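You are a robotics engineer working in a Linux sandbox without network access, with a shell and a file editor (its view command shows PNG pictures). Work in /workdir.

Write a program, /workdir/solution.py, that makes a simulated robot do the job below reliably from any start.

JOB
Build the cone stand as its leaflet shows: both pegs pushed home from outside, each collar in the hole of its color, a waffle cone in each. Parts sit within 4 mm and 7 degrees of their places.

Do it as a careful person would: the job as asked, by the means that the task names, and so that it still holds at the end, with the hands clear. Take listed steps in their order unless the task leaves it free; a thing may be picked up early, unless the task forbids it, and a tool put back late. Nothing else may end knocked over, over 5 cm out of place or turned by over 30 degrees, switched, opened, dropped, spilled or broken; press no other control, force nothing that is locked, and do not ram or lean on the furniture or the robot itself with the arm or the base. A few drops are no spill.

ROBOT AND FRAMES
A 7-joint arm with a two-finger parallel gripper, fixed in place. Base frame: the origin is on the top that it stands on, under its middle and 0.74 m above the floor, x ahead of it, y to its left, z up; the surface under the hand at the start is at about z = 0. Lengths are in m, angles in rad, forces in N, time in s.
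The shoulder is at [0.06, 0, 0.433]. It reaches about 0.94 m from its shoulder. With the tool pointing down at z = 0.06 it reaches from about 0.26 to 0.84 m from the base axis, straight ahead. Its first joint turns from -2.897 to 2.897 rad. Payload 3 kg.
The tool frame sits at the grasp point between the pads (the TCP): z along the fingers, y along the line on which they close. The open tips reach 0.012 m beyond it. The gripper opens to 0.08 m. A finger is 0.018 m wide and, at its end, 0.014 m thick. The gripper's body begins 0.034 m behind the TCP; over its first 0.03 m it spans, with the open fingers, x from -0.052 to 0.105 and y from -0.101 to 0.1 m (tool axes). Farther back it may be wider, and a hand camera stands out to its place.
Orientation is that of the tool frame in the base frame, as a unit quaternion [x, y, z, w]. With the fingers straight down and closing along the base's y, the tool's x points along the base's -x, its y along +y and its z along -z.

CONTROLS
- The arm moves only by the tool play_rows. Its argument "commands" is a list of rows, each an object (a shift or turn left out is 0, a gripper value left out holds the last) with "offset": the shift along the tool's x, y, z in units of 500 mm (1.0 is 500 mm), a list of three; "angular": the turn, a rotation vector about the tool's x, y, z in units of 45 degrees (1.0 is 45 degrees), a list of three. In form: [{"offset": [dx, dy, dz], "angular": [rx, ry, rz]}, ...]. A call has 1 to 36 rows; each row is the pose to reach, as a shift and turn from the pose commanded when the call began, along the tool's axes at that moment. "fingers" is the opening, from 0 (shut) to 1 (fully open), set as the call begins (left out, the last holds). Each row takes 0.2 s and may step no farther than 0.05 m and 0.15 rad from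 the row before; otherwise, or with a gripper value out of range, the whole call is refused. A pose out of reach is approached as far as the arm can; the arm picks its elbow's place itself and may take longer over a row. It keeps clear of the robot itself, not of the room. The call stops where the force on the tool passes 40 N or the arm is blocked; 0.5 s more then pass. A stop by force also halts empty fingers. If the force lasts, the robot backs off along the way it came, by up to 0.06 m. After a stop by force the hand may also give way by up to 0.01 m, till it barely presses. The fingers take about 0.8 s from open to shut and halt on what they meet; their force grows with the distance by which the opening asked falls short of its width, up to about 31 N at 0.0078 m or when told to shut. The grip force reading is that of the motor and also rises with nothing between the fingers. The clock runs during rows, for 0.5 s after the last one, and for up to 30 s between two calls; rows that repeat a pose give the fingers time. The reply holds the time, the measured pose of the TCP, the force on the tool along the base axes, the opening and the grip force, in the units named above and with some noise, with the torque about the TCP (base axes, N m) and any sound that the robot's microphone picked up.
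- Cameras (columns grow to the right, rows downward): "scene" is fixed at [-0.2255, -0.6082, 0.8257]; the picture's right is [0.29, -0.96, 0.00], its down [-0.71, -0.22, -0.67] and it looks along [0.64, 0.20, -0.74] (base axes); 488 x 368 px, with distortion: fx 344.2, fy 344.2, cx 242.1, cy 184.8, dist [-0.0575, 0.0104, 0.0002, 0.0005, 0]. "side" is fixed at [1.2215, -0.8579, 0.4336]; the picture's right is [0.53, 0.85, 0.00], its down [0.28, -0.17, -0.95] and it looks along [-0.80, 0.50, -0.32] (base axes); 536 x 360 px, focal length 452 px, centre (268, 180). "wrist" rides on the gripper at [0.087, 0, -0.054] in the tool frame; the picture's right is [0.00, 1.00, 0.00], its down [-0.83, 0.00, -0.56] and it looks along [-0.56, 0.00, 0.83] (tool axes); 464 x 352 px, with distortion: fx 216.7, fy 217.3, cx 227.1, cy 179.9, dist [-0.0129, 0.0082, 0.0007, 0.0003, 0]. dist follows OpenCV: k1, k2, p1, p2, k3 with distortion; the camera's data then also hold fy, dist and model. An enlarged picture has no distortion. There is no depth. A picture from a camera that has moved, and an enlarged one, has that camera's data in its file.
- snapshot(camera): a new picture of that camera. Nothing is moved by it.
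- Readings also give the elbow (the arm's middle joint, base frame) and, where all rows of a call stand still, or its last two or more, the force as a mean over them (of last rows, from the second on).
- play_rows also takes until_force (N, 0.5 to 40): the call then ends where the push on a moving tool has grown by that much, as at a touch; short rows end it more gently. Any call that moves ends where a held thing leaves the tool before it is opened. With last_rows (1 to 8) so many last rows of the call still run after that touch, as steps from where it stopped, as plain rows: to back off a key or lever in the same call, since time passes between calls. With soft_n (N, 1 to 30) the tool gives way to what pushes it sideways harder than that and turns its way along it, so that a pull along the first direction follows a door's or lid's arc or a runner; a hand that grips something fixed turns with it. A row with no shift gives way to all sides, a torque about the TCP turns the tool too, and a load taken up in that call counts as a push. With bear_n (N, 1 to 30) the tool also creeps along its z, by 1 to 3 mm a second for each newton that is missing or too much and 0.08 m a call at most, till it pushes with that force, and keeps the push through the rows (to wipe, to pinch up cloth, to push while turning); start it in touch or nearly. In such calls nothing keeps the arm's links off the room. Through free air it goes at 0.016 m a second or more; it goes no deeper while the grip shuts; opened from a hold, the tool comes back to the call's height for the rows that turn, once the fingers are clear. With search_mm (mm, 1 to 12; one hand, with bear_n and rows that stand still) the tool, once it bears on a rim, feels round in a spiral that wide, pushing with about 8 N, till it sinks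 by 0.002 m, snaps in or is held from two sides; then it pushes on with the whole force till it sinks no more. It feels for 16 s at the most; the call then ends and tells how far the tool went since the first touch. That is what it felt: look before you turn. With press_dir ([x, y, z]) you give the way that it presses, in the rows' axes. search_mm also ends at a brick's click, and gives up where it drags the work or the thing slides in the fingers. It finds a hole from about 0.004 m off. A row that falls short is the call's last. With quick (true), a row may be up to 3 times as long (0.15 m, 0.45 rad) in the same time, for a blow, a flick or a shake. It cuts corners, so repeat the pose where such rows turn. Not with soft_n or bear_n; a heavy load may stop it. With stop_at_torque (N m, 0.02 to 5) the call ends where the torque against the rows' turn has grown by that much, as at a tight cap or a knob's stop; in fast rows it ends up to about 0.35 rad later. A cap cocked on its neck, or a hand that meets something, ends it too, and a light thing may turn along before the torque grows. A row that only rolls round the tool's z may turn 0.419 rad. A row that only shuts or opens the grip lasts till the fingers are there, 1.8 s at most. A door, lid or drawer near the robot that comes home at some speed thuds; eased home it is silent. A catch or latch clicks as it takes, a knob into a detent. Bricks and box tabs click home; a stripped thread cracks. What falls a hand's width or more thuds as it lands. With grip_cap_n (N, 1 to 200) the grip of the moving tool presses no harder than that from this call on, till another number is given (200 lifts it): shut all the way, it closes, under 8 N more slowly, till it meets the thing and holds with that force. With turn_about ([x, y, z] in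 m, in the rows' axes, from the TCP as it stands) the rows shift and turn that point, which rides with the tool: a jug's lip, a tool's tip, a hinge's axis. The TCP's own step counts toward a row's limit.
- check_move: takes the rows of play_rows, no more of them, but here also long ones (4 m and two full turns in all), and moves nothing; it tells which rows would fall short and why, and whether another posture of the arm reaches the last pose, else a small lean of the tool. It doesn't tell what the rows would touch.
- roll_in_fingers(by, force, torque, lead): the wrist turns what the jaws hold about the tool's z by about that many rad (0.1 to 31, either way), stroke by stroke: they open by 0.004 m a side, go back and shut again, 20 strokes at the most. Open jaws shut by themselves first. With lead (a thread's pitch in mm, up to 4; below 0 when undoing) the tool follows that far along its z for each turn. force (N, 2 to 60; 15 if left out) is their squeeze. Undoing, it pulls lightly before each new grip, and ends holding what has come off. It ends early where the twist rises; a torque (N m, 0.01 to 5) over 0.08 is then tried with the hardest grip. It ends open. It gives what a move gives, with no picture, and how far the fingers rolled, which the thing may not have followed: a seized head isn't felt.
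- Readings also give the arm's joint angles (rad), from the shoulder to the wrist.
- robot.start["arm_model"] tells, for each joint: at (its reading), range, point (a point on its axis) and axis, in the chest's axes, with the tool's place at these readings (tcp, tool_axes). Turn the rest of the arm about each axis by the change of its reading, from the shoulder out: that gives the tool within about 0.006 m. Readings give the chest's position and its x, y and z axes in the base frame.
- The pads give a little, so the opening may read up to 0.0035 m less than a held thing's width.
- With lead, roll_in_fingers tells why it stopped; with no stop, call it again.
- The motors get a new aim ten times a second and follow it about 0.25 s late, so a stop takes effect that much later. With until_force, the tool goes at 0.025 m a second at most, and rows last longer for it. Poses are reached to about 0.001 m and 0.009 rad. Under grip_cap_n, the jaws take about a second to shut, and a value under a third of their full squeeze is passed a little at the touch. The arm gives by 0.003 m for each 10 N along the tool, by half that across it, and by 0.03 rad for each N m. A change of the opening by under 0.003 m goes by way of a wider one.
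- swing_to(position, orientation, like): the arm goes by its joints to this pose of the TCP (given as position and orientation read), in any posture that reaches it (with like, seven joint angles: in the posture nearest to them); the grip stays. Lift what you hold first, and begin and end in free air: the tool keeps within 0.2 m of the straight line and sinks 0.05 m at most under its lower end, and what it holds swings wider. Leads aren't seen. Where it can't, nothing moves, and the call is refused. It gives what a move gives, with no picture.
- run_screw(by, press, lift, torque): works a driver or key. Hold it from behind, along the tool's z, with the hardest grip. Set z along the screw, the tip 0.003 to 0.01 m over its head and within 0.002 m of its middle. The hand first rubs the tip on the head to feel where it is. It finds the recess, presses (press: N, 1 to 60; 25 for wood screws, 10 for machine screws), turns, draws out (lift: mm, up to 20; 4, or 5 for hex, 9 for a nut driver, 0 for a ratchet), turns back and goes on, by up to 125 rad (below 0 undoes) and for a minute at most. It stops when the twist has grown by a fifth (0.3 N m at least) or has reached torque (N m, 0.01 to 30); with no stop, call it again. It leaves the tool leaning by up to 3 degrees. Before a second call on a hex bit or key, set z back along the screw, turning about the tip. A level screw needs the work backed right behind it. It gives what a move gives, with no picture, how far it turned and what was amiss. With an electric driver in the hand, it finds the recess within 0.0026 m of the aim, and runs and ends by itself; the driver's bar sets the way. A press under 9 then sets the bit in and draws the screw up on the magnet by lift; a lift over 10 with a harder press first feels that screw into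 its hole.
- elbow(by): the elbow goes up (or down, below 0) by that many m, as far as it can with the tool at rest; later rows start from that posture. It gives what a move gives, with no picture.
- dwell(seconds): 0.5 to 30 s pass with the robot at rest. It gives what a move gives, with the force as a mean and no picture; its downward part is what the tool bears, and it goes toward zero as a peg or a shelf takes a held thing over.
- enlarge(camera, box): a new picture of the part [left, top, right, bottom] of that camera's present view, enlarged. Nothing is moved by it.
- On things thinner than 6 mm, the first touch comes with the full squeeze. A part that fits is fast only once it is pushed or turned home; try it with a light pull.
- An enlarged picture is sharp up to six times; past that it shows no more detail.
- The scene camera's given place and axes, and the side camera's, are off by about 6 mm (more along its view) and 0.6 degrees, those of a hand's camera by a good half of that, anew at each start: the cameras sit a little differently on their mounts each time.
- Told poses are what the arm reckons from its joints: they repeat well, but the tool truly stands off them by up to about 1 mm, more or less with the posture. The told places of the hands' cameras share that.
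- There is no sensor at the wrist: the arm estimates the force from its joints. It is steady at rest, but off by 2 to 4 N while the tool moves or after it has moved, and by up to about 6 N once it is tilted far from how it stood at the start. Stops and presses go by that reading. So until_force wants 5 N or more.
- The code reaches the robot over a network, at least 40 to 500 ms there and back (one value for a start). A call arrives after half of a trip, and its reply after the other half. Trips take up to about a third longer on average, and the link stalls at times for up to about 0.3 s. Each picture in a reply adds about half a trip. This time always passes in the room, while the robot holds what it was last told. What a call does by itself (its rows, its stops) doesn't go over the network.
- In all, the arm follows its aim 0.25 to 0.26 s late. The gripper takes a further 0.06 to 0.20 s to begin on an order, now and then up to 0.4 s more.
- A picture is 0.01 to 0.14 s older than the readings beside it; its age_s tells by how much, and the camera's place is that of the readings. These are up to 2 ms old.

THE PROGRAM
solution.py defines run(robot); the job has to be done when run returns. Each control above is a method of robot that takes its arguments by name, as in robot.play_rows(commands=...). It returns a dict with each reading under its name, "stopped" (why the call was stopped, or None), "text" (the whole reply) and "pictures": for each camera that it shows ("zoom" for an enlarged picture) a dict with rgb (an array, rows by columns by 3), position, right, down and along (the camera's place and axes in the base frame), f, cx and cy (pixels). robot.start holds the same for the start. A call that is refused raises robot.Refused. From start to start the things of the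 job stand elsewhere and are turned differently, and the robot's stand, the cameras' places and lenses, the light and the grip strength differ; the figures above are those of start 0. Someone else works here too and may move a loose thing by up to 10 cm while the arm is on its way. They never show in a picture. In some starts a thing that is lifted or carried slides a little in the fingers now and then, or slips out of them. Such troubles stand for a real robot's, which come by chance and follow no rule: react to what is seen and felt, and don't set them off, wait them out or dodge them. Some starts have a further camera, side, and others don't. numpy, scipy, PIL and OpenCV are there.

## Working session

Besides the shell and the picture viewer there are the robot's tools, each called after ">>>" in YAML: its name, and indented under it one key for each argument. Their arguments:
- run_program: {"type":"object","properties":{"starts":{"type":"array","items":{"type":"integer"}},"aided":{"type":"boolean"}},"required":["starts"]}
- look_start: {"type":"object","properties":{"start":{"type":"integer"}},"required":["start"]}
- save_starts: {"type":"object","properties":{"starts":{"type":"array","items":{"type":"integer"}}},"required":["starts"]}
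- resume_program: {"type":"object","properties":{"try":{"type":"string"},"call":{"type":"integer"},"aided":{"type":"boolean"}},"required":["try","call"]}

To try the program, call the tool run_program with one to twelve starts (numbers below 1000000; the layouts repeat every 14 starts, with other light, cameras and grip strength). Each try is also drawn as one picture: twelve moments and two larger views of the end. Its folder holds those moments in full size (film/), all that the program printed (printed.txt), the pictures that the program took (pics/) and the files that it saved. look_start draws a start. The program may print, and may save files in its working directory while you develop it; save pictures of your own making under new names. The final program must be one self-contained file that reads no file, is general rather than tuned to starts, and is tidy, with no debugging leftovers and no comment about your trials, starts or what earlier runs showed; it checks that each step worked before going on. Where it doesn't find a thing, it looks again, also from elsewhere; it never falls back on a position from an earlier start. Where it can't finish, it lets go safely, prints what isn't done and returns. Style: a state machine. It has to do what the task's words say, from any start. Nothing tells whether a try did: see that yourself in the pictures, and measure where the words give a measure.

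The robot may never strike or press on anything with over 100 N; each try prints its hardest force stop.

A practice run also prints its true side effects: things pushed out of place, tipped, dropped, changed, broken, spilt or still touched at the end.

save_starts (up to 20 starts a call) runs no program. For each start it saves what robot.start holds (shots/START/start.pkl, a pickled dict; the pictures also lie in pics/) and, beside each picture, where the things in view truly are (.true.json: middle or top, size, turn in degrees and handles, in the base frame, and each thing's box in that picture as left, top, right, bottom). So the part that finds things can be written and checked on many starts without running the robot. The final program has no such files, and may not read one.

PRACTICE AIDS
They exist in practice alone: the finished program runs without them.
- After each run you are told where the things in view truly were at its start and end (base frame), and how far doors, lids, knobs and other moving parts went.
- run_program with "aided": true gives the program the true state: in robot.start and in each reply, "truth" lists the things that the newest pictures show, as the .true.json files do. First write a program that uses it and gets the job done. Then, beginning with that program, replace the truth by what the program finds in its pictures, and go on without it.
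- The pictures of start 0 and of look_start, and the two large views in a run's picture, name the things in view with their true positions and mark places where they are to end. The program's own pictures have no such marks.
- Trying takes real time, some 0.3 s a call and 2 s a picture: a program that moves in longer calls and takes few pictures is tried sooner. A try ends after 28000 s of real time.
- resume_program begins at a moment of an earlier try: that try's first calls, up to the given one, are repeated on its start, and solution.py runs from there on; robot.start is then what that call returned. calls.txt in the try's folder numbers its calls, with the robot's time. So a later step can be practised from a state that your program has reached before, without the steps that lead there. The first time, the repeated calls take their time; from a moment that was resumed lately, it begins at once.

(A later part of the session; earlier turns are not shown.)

```bash
cd /workdir && cat src/d_arm.py src/e_plan.py
```

```text
# ---------------------------------------------------------------- the arm

DOWN = spin(1, np.pi)
FULL_OPENING = 80 * MM


class Chain:
    """The arm's kinematics, for stacks of postures."""

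    USUAL = np.array([0, 0.2, 0, 2.2, 0, 0.8, -0.8])
    ELBOW_UP = np.array([1, 1, 0, 1, 1, 1, 1])  # with the third joint at rest, the elbow is at its highest
    BALL = 60 * MM * unit(grid((-1, 0, 1), (-1, 0, 1), (-1, -0.4, 0)))

    def __init__(self, start):
        model = start['arm_model']
        axes = unit(np.array(model['axis']))
        across = unit(np.cross(axes, (0.3, 0.5, 0.8)))
        frames = [from_axes(at, x, np.cross(z, x), z) for at, x, z in zip(model['point'], across, axes)]
        frames.append(from_axes(model['tcp'], *model['tool_axes']))
        self.links = inverse(np.array([np.eye(4)] + frames[:-1])) @ frames
        self.links[0] = from_axes(start['chest position'], *start['chest axes']) @ self.links[0]
        self.at = np.array(model['at'])
        self.low, self.high = np.array(model['range']).T
        self.low[[1, 3]] = -0.6, 0.5  # the arm neither leans back into the unseen room nor stretches out

    def frames(self, joints):
        """The frames of the seven joints (their z is the axis) and of the tool."""
        frames = np.empty((8, len(joints), 4, 4))
        frames[0] = self.links[0]
        for k, angle in enumerate((joints - self.at).T[..., None]):
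            x, y, cosine, sine = frames[k, ..., 0].copy(), frames[k, ..., 1].copy(), np.cos(angle), np.sin(angle)
            frames[k, ..., 0], frames[k, ..., 1] = cosine * x + sine * y, cosine * y - sine * x
            frames[k + 1] = (frames[k].reshape(-1, 4) @ self.links[k + 1]).reshape(-1, 4, 4)
        return frames

    def bulk(self, frames):
        """Points on the underside of the wrist and the forearm."""
        wrist, flange = frames[4, :, :3, 3], frames[6, :, :3, 3]
        forearm, bracket, ahead = frames[4:7, :, :3, 2]
        centres = [wrist + out * bracket - back * forearm
                   for out, back in ((0, 0), (0.075, 0), (0.075, 0.09), (0.05, 0.18), (0, 0.27))]
        centres += [flange - back * ahead for back in (0.03, 0.11)]
        return (np.stack(centres, 1)[:, :, None] + self.BALL).reshape(len(wrist), -1, 3)

    def advance(self, joints, tools, free):
        """Postures nearer to the tool poses, by the least motion of the free joints, and how far off they were."""
        frames = self.frames(joints)
        turn = np.cross(frames[7, :, :3, :3], tools[:, :3, :3], axis=1).sum(2) / 2
        error = np.c_[(tools - frames[7])[:, :3, 3], 0.3 * turn]
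        axes = frames[:7, :, :3, 2] * free[:, None, None]
        slopes = np.dstack([np.cross(axes, (frames[7] - frames[:7])[..., :3, 3]), 0.3 * axes]).swapaxes(0, 1)
        change = (slopes @ np.linalg.solve(slopes.swapaxes(1, 2) @ slopes + 1e-4 * np.eye(6), error[..., None]))[..., 0]
        return joints + change / np.maximum(1, np.abs(change).max(1, keepdims=True) / 0.35), norm(error)

    def track(self, joints, tools):
        """The postures that the robot takes by itself as it runs through the poses."""
        postures = [joints[None]]
        for tool in np.repeat(tools[:, None], 2, 0):
            postures.append(self.advance(postures[-1], tool, np.ones(7))[0])
        return np.vstack(postures[2::2])

    def elbow_aside(self, joints):
        """How far the elbow is from the upright plane through the shoulder and the wrist."""
        shoulder, elbow, wrist = self.frames(joints[None])[[1, 3, 4], 0, :3, 3]
        return abs(unit(np.cross(wrist - shoulder, UP)) @ (elbow - shoulder))

    def solve(self, tools):
        """Elbow-up postures for tool poses, and how awkward each is (infinite where there is none)."""
        joints = np.tile(self.USUAL, (len(tools), 1))
        joints[:, 0] = np.arctan2(*(tools - self.links[0])[:, 1::-1, 3].T)
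        joints[:, 6] += heading(inverse(self.frames(joints)[7]) @ tools)
        unsolved = np.arange(len(tools))
        for _ in range(25):
            joints[unsolved], errors = self.advance(joints[unsolved], tools[unsolved], self.ELBOW_UP)
            unsolved = unsolved[errors > 1 * MM]
            if not len(unsolved):
                break
        centre = (self.low[6] + self.high[6]) / 2
        joints[:, 6] = (joints[:, 6] - centre + np.pi) % (2 * np.pi) + centre - np.pi
        room = np.minimum(joints - self.low, self.high - joints)
        awkward = (np.maximum(0.4 - room, 0) ** 2).sum(1) * 25 + 0.3 * joints[:, 4] ** 2 + 0.03 * (joints[:, 6] - centre) ** 2
        awkward[room.min(1) < 0.1] = awkward[unsolved] = np.inf
        return joints, awkward


class Arm:
    """Moves the tool and takes pictures.  Poses are kept in the frame in which the camera's place is told."""

    def __init__(self, robot):
        self.robot, self.chain = robot, Chain(robot.start)
        self.drift = np.zeros(3)
        self.note(robot.start)
        self.lens = robot.start['pictures']['wrist']
        self.seat = inverse(self.tool) @ told_pose(self.lens)
        self.pairs = []

    def note(self, reply):
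        self.reading = pose(reply['position'], Rotation.from_quat(reply['orientation']).as_rotvec())
        self.tool = pose(self.drift) @ self.reading
        self.joints, self.width = np.array(reply['joint angles']), reply['gripper_width']
        self.stopped = reply['stopped']

    def reconcile(self):
        """Parts the camera's seat on the hand from the small offset between readings and pictures."""
        readings, cameras = np.array(self.pairs).swapaxes(0, 1)
        rows = [np.c_[reading[:3, :3], np.eye(3)] for reading in readings] + [np.eye(6)[3:] * 0.2]
        found = np.linalg.lstsq(np.vstack(rows), np.r_[(cameras - readings)[:, :3, 3].ravel(), 0, 0, 0], rcond=None)[0]
        turn = Rotation.from_matrix((inverse(readings) @ cameras)[:, :3, :3]).mean().as_rotvec()
        self.seat, self.drift = pose(found[:3], turn), found[3:]

    def photograph(self, points):
        """An enlarged picture of the wrist camera that takes in the points."""
        local = carry(inverse(self.tool @ self.seat), points)
        size = np.array(np.shape(self.lens['rgb'])[1::-1])
        pixels = (self.lens['cx'], self.lens['cy']) + self.lens['f'] * local[:, :2] / np.maximum(local[:, 2:], 0.01)
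        low, high = np.clip([pixels.min(0), pixels.max(0)], 0, size)
        half = size * max(((high - low) / size).max(), 1 / 6) / 2
        centre = np.clip((low + high) / 2, half, size - half)
        box = np.round(np.r_[centre - half, centre + half]).astype(int).tolist()
        picture = self.robot.enlarge(camera='wrist', box=box)['pictures']['zoom']
        self.pairs.append((self.reading, told_pose(picture)))
        self.tool = told_pose(picture) @ inverse(self.seat)
        return picture

    def follow(self, tools, **options):
        """Runs through the poses; False if it is stopped or falls short."""
        for part in np.array_split(tools, np.ceil(len(tools) / 35)):
            rows = [{'offset': (step[:3, 3] / 0.5).tolist(), 'angular': (rotvec(step) / (45 * DEG)).tolist()}
                    for step in inverse(self.tool) @ part]
            self.note(self.robot.play_rows(commands=rows + rows[-1:], **options))
            if self.stopped or np.greater(apart(self.tool, part[-1]), (10 * MM, 4 * DEG)).any():
                return False
        return True

    def sweep(self, chains, step=40 * MM, **options):
        """Runs along chains of poses in free air; False if it falls short."""
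        arrived = self.follow(np.concatenate([paced(chain, step) for chain in chains]), **options)
        if self.stopped:
            raise Trouble(f'the arm was stopped ({self.stopped})')
        return arrived

    def glide(self, tool, step=25 * MM):
        if np.greater(apart(self.tool, tool), (1.5 * MM, 0.6 * DEG)).any():
            self.sweep([(self.tool, tool)], step)

    def rise_to(self, height):
        if height > self.tool[2, 3]:
            self.glide(raised(self.tool, height - self.tool[2, 3]))

    def feel(self, tool, force):
        """Goes slowly and straight toward a pose, till it meets this force; tells how far it stayed from it."""
        distance, angle = apart(self.tool, tool)
        count = int(max(distance / (4.8 * MM), angle / 0.04)) + 1
        self.follow(between(self.tool, tool, (np.arange(count) + 1) / count), until_force=force)
        return apart(self.tool, tool)[0]

    def open(self, width):
        self.stay(4, fingers=min(float(width) / FULL_OPENING, 1.0))

    def stay(self, rows, **options):
        self.note(self.robot.play_rows(commands=[{'offset': [0, 0, 0]}] * rows, **options))

    def lift_elbow(self):
        if self.chain.elbow_aside(self.joints) > 35 * MM:
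            self.note(self.robot.elbow(by=0.3))

    def swing(self, tool, joints):
        try:
            self.note(self.robot.swing_to(position=(tool[:3, 3] - self.drift).tolist(), like=joints.tolist(),
                                          orientation=Rotation.from_matrix(tool[:3, :3]).as_quat().tolist()))
        except self.robot.Refused as refusal:
            raise Trouble(f'the arm cannot get there ({refusal})') from None


# ---------------------------------------------------------------- planning

SPARE = 14 * MM       # how much wider than a pinch the fingers open
TALLEST = 0.29        # of anything on the table, the leaflet included
LOOSE_TALLEST = 0.145
LEAFLET_LEAN = 20 * DEG
PALM_POINTS = cloud(palm(), 12 * MM)
PALM_POINTS = PALM_POINTS[(PALM_POINTS[:, 2] > -0.09) | (np.abs(PALM_POINTS[:, 1]) > 0.1)]

Grasps = namedtuple('Grasps', 'poses widths costs')
Move = namedtuple('Move', 'grasp width goal rest')  # the part is let go at the goal and comes to lie at rest


@lru_cache(None)
def grasps_of(shape):
    """Tool poses in the shape's frame at which both pads meet it and the rest of the hand clears it."""
    found = []
    for at, axis, width, cost in shape.pinches:
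        at, width = np.array(at) * MM, width * MM
        angle, flip, depth = grid(np.arange(72) * 5 * DEG, (0, np.pi), np.array([0, 2, 4, 6, 8.5, 12, 17]) * MM).T
        tools = pose(at, np.array([(0, 0, 90), (0, 0, 0), (90, 0, 0)])[axis] * DEG) @ spin(1, angle) @ spin(2, flip)
        tools = tools @ pose(np.outer(-depth, UP))
        near = shape.skin[norm(shape.skin[:, :3] - at) < width / 2 + 18 * MM, :3]
        near = near[np.abs(np.abs((near - at)[:, axis]) - width / 2) < 1.5 * MM]
        x, y, z = np.moveaxis(carry(inverse(tools), near), -1, 0)
        touched = (np.abs(x) < 9 * MM) & (z > -8 * MM) & (z < 12 * MM)
        contact = np.minimum((touched & (y > 0)).sum(1), (touched & (y < 0)).sum(1))
        tools, contact = tools[contact > 0.15 * contact.max()], contact[contact > 0.15 * contact.max()]
        hand = Shape(fingers(width + 8 * MM, width + SPARE, 1) + palm(4))
        free = ~hand.tint_at(carry(inverse(tools), shape.points)).any(1)
        found.append((tools[free], np.full(free.sum(), width), cost + 2 * (1 - contact[free] / contact.max())))
    return Grasps(*map(np.concatenate, zip(*found)))


def lean_costs(goals, rests):
    return 1.0 * (apart(goals, rests)[1] > 1 * DEG)


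class Relief:
    """A height map of the things on the table, with a sloping wall for the leaflet behind the trays."""

    CELL = 2 * MM

    def __init__(self, things, back):
        self.maps = {}
        if back is None:
            self.corner, self.heights = np.zeros(2), np.full((1, 1), TALLEST, np.float32)
            return
        self.corner = back[:2, 3] - 0.7
        self.heights = np.zeros((700, 700), np.float32)
        x, y = np.meshgrid(*[np.arange(700) * self.CELL - 0.7] * 2, indexing='ij')
        along, behind = (x * back[0, k] + y * back[1, k] for k in (0, 1))
        self.heights[:] = np.clip((behind - 15 * MM) / np.tan(LEAFLET_LEAN), 0, TALLEST) * (np.abs(along) < 0.295)
        for thing in things:
            points = carry(thing.pose, thing.shape.skin[:, :3])
            np.maximum.at(self.heights, self.cells(points), points[:, 2].astype(np.float32))

    def cells(self, points):
        return tuple(np.clip(((points[..., k] - self.corner[k]) / self.CELL).astype(int), 0, len(self.heights) - 1)
                     for k in (0, 1))

    def under(self, points, margin=0):
        """The greatest height within a margin round each point."""
        if margin not in self.maps:
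            cells = round(margin / self.CELL)
            square = cv2.dilate(self.heights, np.ones((3, 3), np.uint8), iterations=(cells + 1) // 2)
            self.maps[margin] = cv2.dilate(square, cv2.getStructuringElement(cv2.MORPH_CROSS, (3, 3)), iterations=cells // 2)
        return self.maps[margin][self.cells(points)]

    def gap(self, points, margin=0):
        """How high each set of points stands over what is within a margin round it."""
        return (points[..., 2] - self.under(points, margin)).min(-1)

    def gaps(self, frames, points, margin=0):
        return np.concatenate([self.gap(carry(part, points), margin)
                               for part in np.array_split(frames, 1 + len(frames) // 200)])


class Planner:
    """Chooses grasps, paths and places to look from.

    load is what the hand holds (posed in the tool frame) or None, and paths keep above the ceiling.  slack
    (0 to 1) gives up margins where a thing is gripped.
    """

    def __init__(self, chain, relief, load, ceiling, slack):
        self.chain, self.relief, self.load, self.ceiling, self.slack = chain, relief, load, ceiling, slack

    def postures(self, tools):
        joints, costs = self.chain.solve(tools)
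        room = self.relief.gap(self.chain.bulk(self.chain.frames(joints)), 14 * MM)
        return joints, np.where(room > 10 * MM, costs, np.inf)

    def hand_costs(self, grasps, frames, slack):
        """For each grasp and each pose of the thing, how ill the hand stands."""
        upward = frames[:, 2, :3] @ grasps.poses[:, :3, :3]
        tilt = np.arccos(np.clip(-upward[..., 2], -1, 1))
        costs = (tilt / (35 * DEG)) ** 2 + tilt / (25 * DEG) + 30 * upward[..., 1] ** 2
        costs[(tilt > (58 + 10 * slack) * DEG) | (np.abs(upward[..., 1]) > 0.14 + 0.1 * slack)] = np.inf
        for width in np.unique(grasps.widths):
            tests = ((cloud(fingers(width, width + SPARE, -1.5 * slack), 5 * MM), 0, (1.5 - 2 * slack) * MM, np.inf),
                     (PALM_POINTS[::9], 6 * MM, (5 - 3 * slack) * MM, np.inf),
                     (PALM_POINTS, 6 * MM, (5 - 3 * slack) * MM, np.inf),
                     (PALM_POINTS[::3], 14 * MM, 12 * MM, 0.7))
            for points, margin, least, penalty in tests:
                grasp, frame = np.nonzero(np.isfinite(costs) & (grasps.widths == width)[:, None])
                tight = self.relief.gaps(frames[frame] @ grasps.poses[grasp], points, margin) < least
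                costs[grasp[tight], frame[tight]] += penalty
        return costs

    def add_postures(self, costs, grasps, frames):
        grasp, frame = np.nonzero(np.isfinite(costs))
        if len(grasp):
            costs[grasp, frame] += self.postures(frames[frame] @ grasps.poses[grasp])[1]
        return costs

    def transfers(self, shape, sources, goals, slack=0):
        """For each grasp the best source to take the thing from, and the whole cost of bringing it to each goal."""
        grasps = grasps_of(shape)
        picks = self.hand_costs(grasps, sources, slack) + grasps.costs[:, None]
        drops = np.full((len(picks), len(goals)), np.inf)
        usable = np.isfinite(picks.min(1))
        drops[usable] = self.hand_costs(Grasps(*(field[usable] for field in grasps)), goals, 0)
        picks[np.isinf(drops.min(1))] = np.inf
        picks = self.add_postures(picks, grasps, sources)
        return picks.argmin(1), self.add_postures(drops + picks.min(1)[:, None], grasps, goals)

    def best_move(self, thing, goals, rests, onward):
        """The cheapest move to one of the goals, counting onward costs; it suits the thing's frame as it lies."""
        shape, grasps, usable = thing.shape, grasps_of(thing.shape), np.isfinite(onward)
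        goals, rests = goals[usable], rests[usable]
        if not usable.any():
            return None
        twins, costs = self.transfers(shape, thing.pose @ shape.twins, goals, self.slack)
        costs += onward[usable] + lean_costs(goals, rests)
        if not np.isfinite(costs).any():
            return None
        grasp, goal = np.unravel_index(costs.argmin(), costs.shape)
        twin = shape.twins[twins[grasp]]
        return Move(twin @ grasps.poses[grasp], grasps.widths[grasp], goals[goal] @ twin.T, rests[goal] @ twin.T)

    def direct(self, thing, goal):
        goals = goal @ thing.shape.twins
        return self.best_move(thing, goals, goals, np.zeros(len(goals)))

    def detour(self, thing, goal, places):
        """A move to a spot from which new grasps can take the thing on to the goal, sought backward from there."""
        shape, ends = thing.shape, goal @ thing.shape.twins
        for releases, rests in self.spots(shape, places, (middle(thing) + goal[:3, 3]) / 2):
            onward = self.transfers(shape, ends, np.concatenate(rests[:, 0]))[1]
            onward = onward.reshape(len(onward), len(rests), -1).min((0, 2))
            if move := self.best_move(thing, releases, rests, np.broadcast_to(onward[:, None, None], rests.shape[:3])):
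                return move
            ends = np.concatenate([ends, some(releases[np.isfinite(onward)], 12).reshape(-1, 4, 4)])
        return None

    def put(self, move, goals, rests):
        """The move with the best of the goals for a thing that is already held, if any will do."""
        goals, rests = goals.reshape(-1, 4, 4), rests.reshape(-1, 4, 4)
        grasps = Grasps(move.grasp[None], np.array([move.width]), np.zeros(1))
        costs = self.add_postures(self.hand_costs(grasps, goals, 1), grasps, goals)[0] + lean_costs(goals, rests)
        best = costs.argmin()
        return move._replace(goal=goals[best], rest=rests[best]) if np.isfinite(costs[best]) else None

    def spots(self, shape, places, near):
        """For each rest in turn, the poses to let the shape go in and those that it then lies in.

        They are ordered by spot, lean and twin.  The spots are on low and level ground, in the open and near a point.
        """
        places = np.c_[places, self.relief.under(places)]
        places = places[places[:, 2] < TRAY_TOP + 4 * MM]
        places = pose(places[np.argsort(norm(places - near) + 3 * self.relief.under(places, 0.11))])
        points = some(shape.points, 200)
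        for rest, releases in zip(shape.rests, shape.releases):
            spots = []
            for turn in spin(2, np.arange(0, shape.headings(rest) - 1e-6, 20 * DEG)):
                ground = carry(places @ turn @ rest, points)
                level = self.relief.under(ground, 14 * MM).max(1) - self.relief.under(ground).min(1) < 2 * MM
                for _ in range(int(shape.radius / (6 * MM))):
                    if level.any():
                        spots.append(places[level.argmax()] @ turn)
                        level &= norm((places - spots[-1])[:, :2, 3]) > 0.07
            if spots:
                spots = np.array(spots)[:, None, None]
                yield np.broadcast_arrays(spots @ releases[:, None] @ shape.twins, spots @ rest @ shape.twins)

    def outlook(self, target, distance, seat, joints, yaw, slant):
        """A tool pose from which the camera sees the target, clear of the fingers, from about this far, way and slant."""
        sight = seat @ spin(0, 11 * DEG)
        veer, lean, extra = grid(span(0.9, 0.3), slant + span(0.6, 0.15), np.arange(5) * 0.05).T
        cameras = pose(target) @ spin(2, yaw + veer) @ spin(1, -lean) @ DOWN @ spin(2, np.pi / 2)
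        tools = cameras @ pose(np.outer(-distance - extra, UP)) @ inverse(sight)
        postures, costs = self.postures(tools)
        costs += 2 * veer ** 2 + 8 * (lean - slant) ** 2 + 20 * extra + 0.03 * norm(postures - joints) ** 2
        costs[self.headroom(tools, self.chain.frames(postures)) < 0] = np.inf
        if np.isinf(costs.min()):
            raise Trouble('there is no place to look from')
        return tools[costs.argmin()]

    def headroom(self, tools, frames):
        """How much lower the arm, with its load, could safely pass through each pose."""
        held = carry(self.load.pose, self.load.shape.points) if self.load else np.empty((0, 3))
        hand = carry(tools, np.vstack([PALM_POINTS[::2], cloud(fingers(0, FULL_OPENING), 12 * MM), held]))
        links = self.chain.bulk(frames) + (tools - frames[7])[:, None, :3, 3]
        gaps = [self.relief.gap(points, 20 * MM) for points in (hand, links)] + [hand[..., 2].min(1) - self.ceiling]
        return np.min(gaps, 0) - 20 * MM

    def route(self, tool, joints, goal, posture):
        """A straight way over everything to above the goal, turning as the joints allow.

        With it goes the lowest pose over the goal that is clear all round.
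        """
        count = int(max(apart(tool, goal)[0] / (20 * MM), np.abs(posture - joints).sum() / 0.1)) + 2
        shares = np.linspace(0, 1, count)[:, None]
        frames = self.chain.frames(joints + shares * (posture - joints))
        fixes = (rotvec(inverse(frames[7, 0]) @ tool), rotvec(inverse(frames[7, -1]) @ goal))
        tools = frames[7] @ pose(turn=fixes[0] + shares * (fixes[1] - fixes[0]))
        tools[:, :3, 3] = tool[:3, 3] + shares * (goal - tool)[:3, 3]
        lowest = tools[:, 2, 3] - self.headroom(tools, frames)
        tools[:, 2, 3] = np.maximum(tools[:, 2, 3], lowest.max())
        taken = self.chain.track(joints, np.concatenate([paced((tool, tools[0]), 40 * MM), tools]))[-count:]
        tools[:, 2, 3] = np.maximum(tools[:, 2, 3], (tools[:, 2, 3] - self.headroom(tools, self.chain.frames(taken))).max())
        return tools, raised(goal, max(lowest[-1] - goal[2, 3], 0))
```

```bash
cd /workdir && cat src/f_world.py
```

```text
# ---------------------------------------------------------------- the stand, and what is known of the table

class Slot:
    """A part's place in the stand.

    at and entry (the way from there to where it starts to go in) are in mm in the foot's frame.  The part
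    rests on its supports and locks further parts in.  It is pressed so far past its place, and may be let
    go so far short of it.
    """

    def __init__(self, name, shape, at, entry, supports=(), locks=(), turn=0, press=1.5, short=2.5):
        self.name, self.shape, self.supports, self.locks = name, shape, supports, (*supports, *locks)
        self.place, self.entry = pose(np.array(at) * MM, (0, 0, turn)), np.array(entry) * MM
        self.press, self.short = press * MM, short * MM


def leaflet():
    """The slots in the order of the leaflet."""
    ends = {-1: 'left', 1: 'right'}
    dishes = [Slot(f'{end} dish', DISH, (s * RECESS_X, 0, 16), (0, 0, 15)) for s, end in ends.items()]
    uprights = {s: Slot(f'{end} upright', UPRIGHT, (s * SLOT_X, 0, 6), (0, 0, 25)) for s, end in ends.items()}
    rack = Slot('rack', RACK, (0, 0, 106), (0, 0, 37), list(uprights.values()), dishes)
    pegs = [Slot(f'{end} peg', PEG, (s * (SLOT_X + 2), 0, 114.2), (s * 26, 0, 0), [uprights[s]], [rack],
                 turn=np.pi * (s > 0), press=0.5) for s, end in ends.items()]
    collars = [Slot(f'{COLOUR_NAMES[tint]} collar', COLLARS[tint], (x, 0, 106.5), (0, 0, 15), [rack], press=1)
               for tint, x in RINGS.items()]
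    cones = [Slot(f'cone in the {collar.name}', CONE, (x, 0, 43), (0, 0, 90), [collar], press=-3, short=14)
             for collar, x in zip(collars, RINGS.values())]
    return dishes + list(uprights.values()) + [rack] + pegs + collars + cones


SLOTS = leaflet()
STEADY = np.array([1.5 * MM, 1.5 * MM, 0.3 * MM, 0.002, 0.002, 0.01])
SEATED = np.array([3 * MM, 3 * MM, 0.4 * MM, 0.02, 0.02, 0.05])
MOVED = (5 * MM, 6 * DEG)
LIKELY, UNLIKELY = 1.3, 0.86


class Item:
    """A thing on the table: its pose (None while unknown), where it last was, and poses that proved wrong."""

    def __init__(self, shape):
        self.shape, self.pose, self.last, self.refuted = shape, None, None, []

    def lose(self):
        self.pose, self.last = None, self.pose
        self.refuted.append(self.last)


class World:
    """The poses of the trays, the foot and the parts, kept up to date from views."""

    def __init__(self):
        self.trays, self.foot = [Item(PART_TRAY), Item(CONE_TRAY)], Item(FOOT)
        self.parts = [Item(slot.shape) for slot in SLOTS]
        self.items = self.trays + [self.foot] + self.parts
        self.back = None  # on the line behind the trays, with y toward the leaflet

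    def known(self, *left_out):
        return [item for item in self.items if item.pose is not None and item not in left_out]

    def missing(self):
        return [item for item in self.items if item.pose is None]

    def base(self):
        """The foot's frame, with its y toward the leaflet."""
        return aligned(Thing(FOOT, self.foot.last if self.foot.pose is None else self.foot.pose), self.back)

    def occupant(self, slot):
        """The part that is at, or on its way into, the slot."""
        for part in self.known():
            if part.shape is slot.shape:
                shift, turn = deviation(part, self.base() @ slot.place)
                if shift < 28 * MM and turn < 30 * DEG:
                    return part
        return None

    def goal(self, slot):
        """The slot's place, shifted along with its supports."""
        place, shifts = self.base() @ slot.place, []
        for support in slot.supports:
            part, frame = self.occupant(support), self.base() @ support.place
            if part:
                joint = np.clip(carry(inverse(frame), place[None, :3, 3]), part.shape.low, part.shape.high)
                shifts.append(carry(aligned(part, frame), joint)[0] - carry(frame, joint)[0])
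        return pose(np.mean(shifts, 0) * (1, 1, 0)) @ place if shifts else place

    def filled(self, slot):
        part = self.occupant(slot)
        return part is not None and np.less(deviation(part, self.goal(slot)), (3.2 * MM, 5.5 * DEG)).all()

    def built_on(self, slot):
        return any(slot in later.locks and self.occupant(later) for later in SLOTS)

    def built_in(self):
        return [part for part in map(self.occupant, SLOTS) if part]

    def settle(self, item, frame):
        """Takes down a new pose; what is built on the foot goes along with it."""
        old = item.last if item.pose is None else item.pose
        if old is not None and len(item.shape.twins) > 1 and not item.shape.round:
            frame = aligned(Thing(item.shape, frame), old)
        if item is self.foot and self.back is not None:
            for part in self.built_in():
                part.pose = frame @ inverse(old) @ part.pose
        item.pose = frame

    def chart(self):
        """Draws the line behind the trays; the lips of both are on that side."""
        first, second = self.trays
        if first.pose[:3, 1] @ second.pose[:3, 1] < 0:
            second.pose = second.pose @ spin(2, np.pi)
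        ends = [carry(tray.pose, tray.shape.high[None] * (0, 1, 0))[0] for tray in self.trays]
        along = unit((ends[1] - ends[0]) * (1, 1, 0))
        along *= np.sign(along @ first.pose[:3, 0])
        self.back = from_axes(np.mean(ends, 0), along, np.cross(UP, along), UP) @ pose((0, 5 * MM, 0))

    def places(self):
        """Points over the table, on and between the trays, well away from its front edge."""
        return carry(self.back, grid(span(0.38, 0.02), span(0.1, 0.02) - 0.185, [0]))[:, :2]

    def floor(self, item, anywhere):
        """A function that gives places the heights at which the item is laid out, or else may lie anywhere."""
        table = self.foot.pose[2, 3] if self.foot.pose is not None else 0.0
        relief = Relief(self.known(item), self.back) if item in self.parts else None

        def heights(places):
            places = np.c_[places, np.full(len(places), table)]
            if relief is None:
                return places
            for tray in self.trays:
                if tray.pose is not None:
                    inside = (np.abs(carry(inverse(tray.pose), places)[:, :2]) < tray.shape.high[:2]).all(1)
                    places[inside, 2] = table + TRAY_TOP + item.shape.lift
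            tops = np.c_[places[:, :2], relief.under(places)]
            ahead = carry(inverse(self.back), places)[:, 1] < 0
            return np.vstack([places, tops[anywhere & ahead & (np.abs(tops - places)[:, 2] > 3 * MM)]])

        return heights

    def single_out(self, views, item):
        """Has the views reckon with everything else being in the item's way."""
        for view in views:
            view.blockers = self.known(item)

    def confirm(self, views, item, leeway, least=0.3):
        """Fits the item again near its pose.  True if it is there, False if not, None if it is out of sight."""
        self.single_out(views, item)
        match = fit(views, item, leeway)
        if match.seen < 0.12:
            return None
        if match.support < 0.8:
            start = Thing(item.shape, locate(views[0], item, 12 * MM, 12 * DEG).pose)
            rivals = [fit(views, start, leeway)]
            if leeway is SEATED:
                rivals += [fit(views, thing, FREE, reaches=WIDE) for thing in (item, start)]
            for rival in rivals:
                match = rival if outdoes(item.shape, rival, match) else match
        if merit(match) < least:
            return False
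        self.settle(item, match.pose)
        return True

    def displaced(self, view, item):
        """Whether the view shows the item better at another place nearby."""
        self.single_out([view], item)
        match, centre = judge([view], item), middle(item) * (1, 1, 0)

        def floor(places):
            return np.pad(places[norm(places - centre[:2]) < 0.115], ((0, 0), (0, 1)))

        rivals = discover(view, item.shape, pose(-centre) @ item.pose, floor, 4) if match.support < 0.85 else ()
        return any(outdoes(item.shape, rival, match) and view.borrowed(Thing(item.shape, rival.pose)) < 0.5
                   for rival in rivals)

    def find(self, views, items, thorough):
        """Seeks missing items in views of one patch.  If thorough, they may lie in any way, and in refuted poses."""
        found = []
        for shape, count in Counter(item.shape for item in items).items():
            item = next(item for item in items if item.shape is shape)
            self.single_out(views, item)
            anywhere = item.last is not None or thorough
            floor = self.floor(item, anywhere)
            starts = [(match.pose, 1 if k == shape.usual else UNLIKELY)
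                      for k, rest in enumerate(shape.rests) if anywhere or k == shape.usual
                      for view in views for match in discover(view, shape, rest, floor, count + 2) if merit(match) > 0.2]
            if item.last is not None:
                starts += [(self.goal(slot), LIKELY) for slot in SLOTS
                           if slot.shape is shape and deviation(Thing(shape, item.last), self.goal(slot))[0] < 30 * MM]
            for frame, odds in starts:
                match = fit(views, Thing(shape, frame), LYING)
                if anywhere and item in self.parts and match.support < 0.8:
                    leaning = fit(views, Thing(shape, frame), FREE, reaches=WIDE)
                    match, odds = (leaning, UNLIKELY) if outdoes(shape, leaning, match) else (match, odds)
                found.append((odds ** 2 * match.evidence * np.sqrt(match.colour), odds, shape, match.pose))
        for _, odds, shape, frame in sorted(found, key=lambda entry: -entry[0]):
            item = next((item for item in items if item.shape is shape and item.pose is None), None)
            if item and self.credible(views, item, frame, odds, thorough):
                self.settle(item, frame)

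    def credible(self, views, item, frame, odds, thorough):
        """Whether each view bears out the item in this pose, by edges that belong to nothing else."""
        thing = Thing(item.shape, frame)
        if not thorough and any(np.less(deviation(thing, wrong), MOVED).all() for wrong in item.refuted[:-1]):
            return False
        self.single_out(views, item)
        odds *= 1.2 if thorough or item in self.trays else 1
        merits = [odds * merit(judge([view], thing)) for view in views]
        return (min(merits) > 0.27 and np.mean(merits) > 0.36
                and np.mean([view.borrowed(thing) for view in views]) < 0.5)
```

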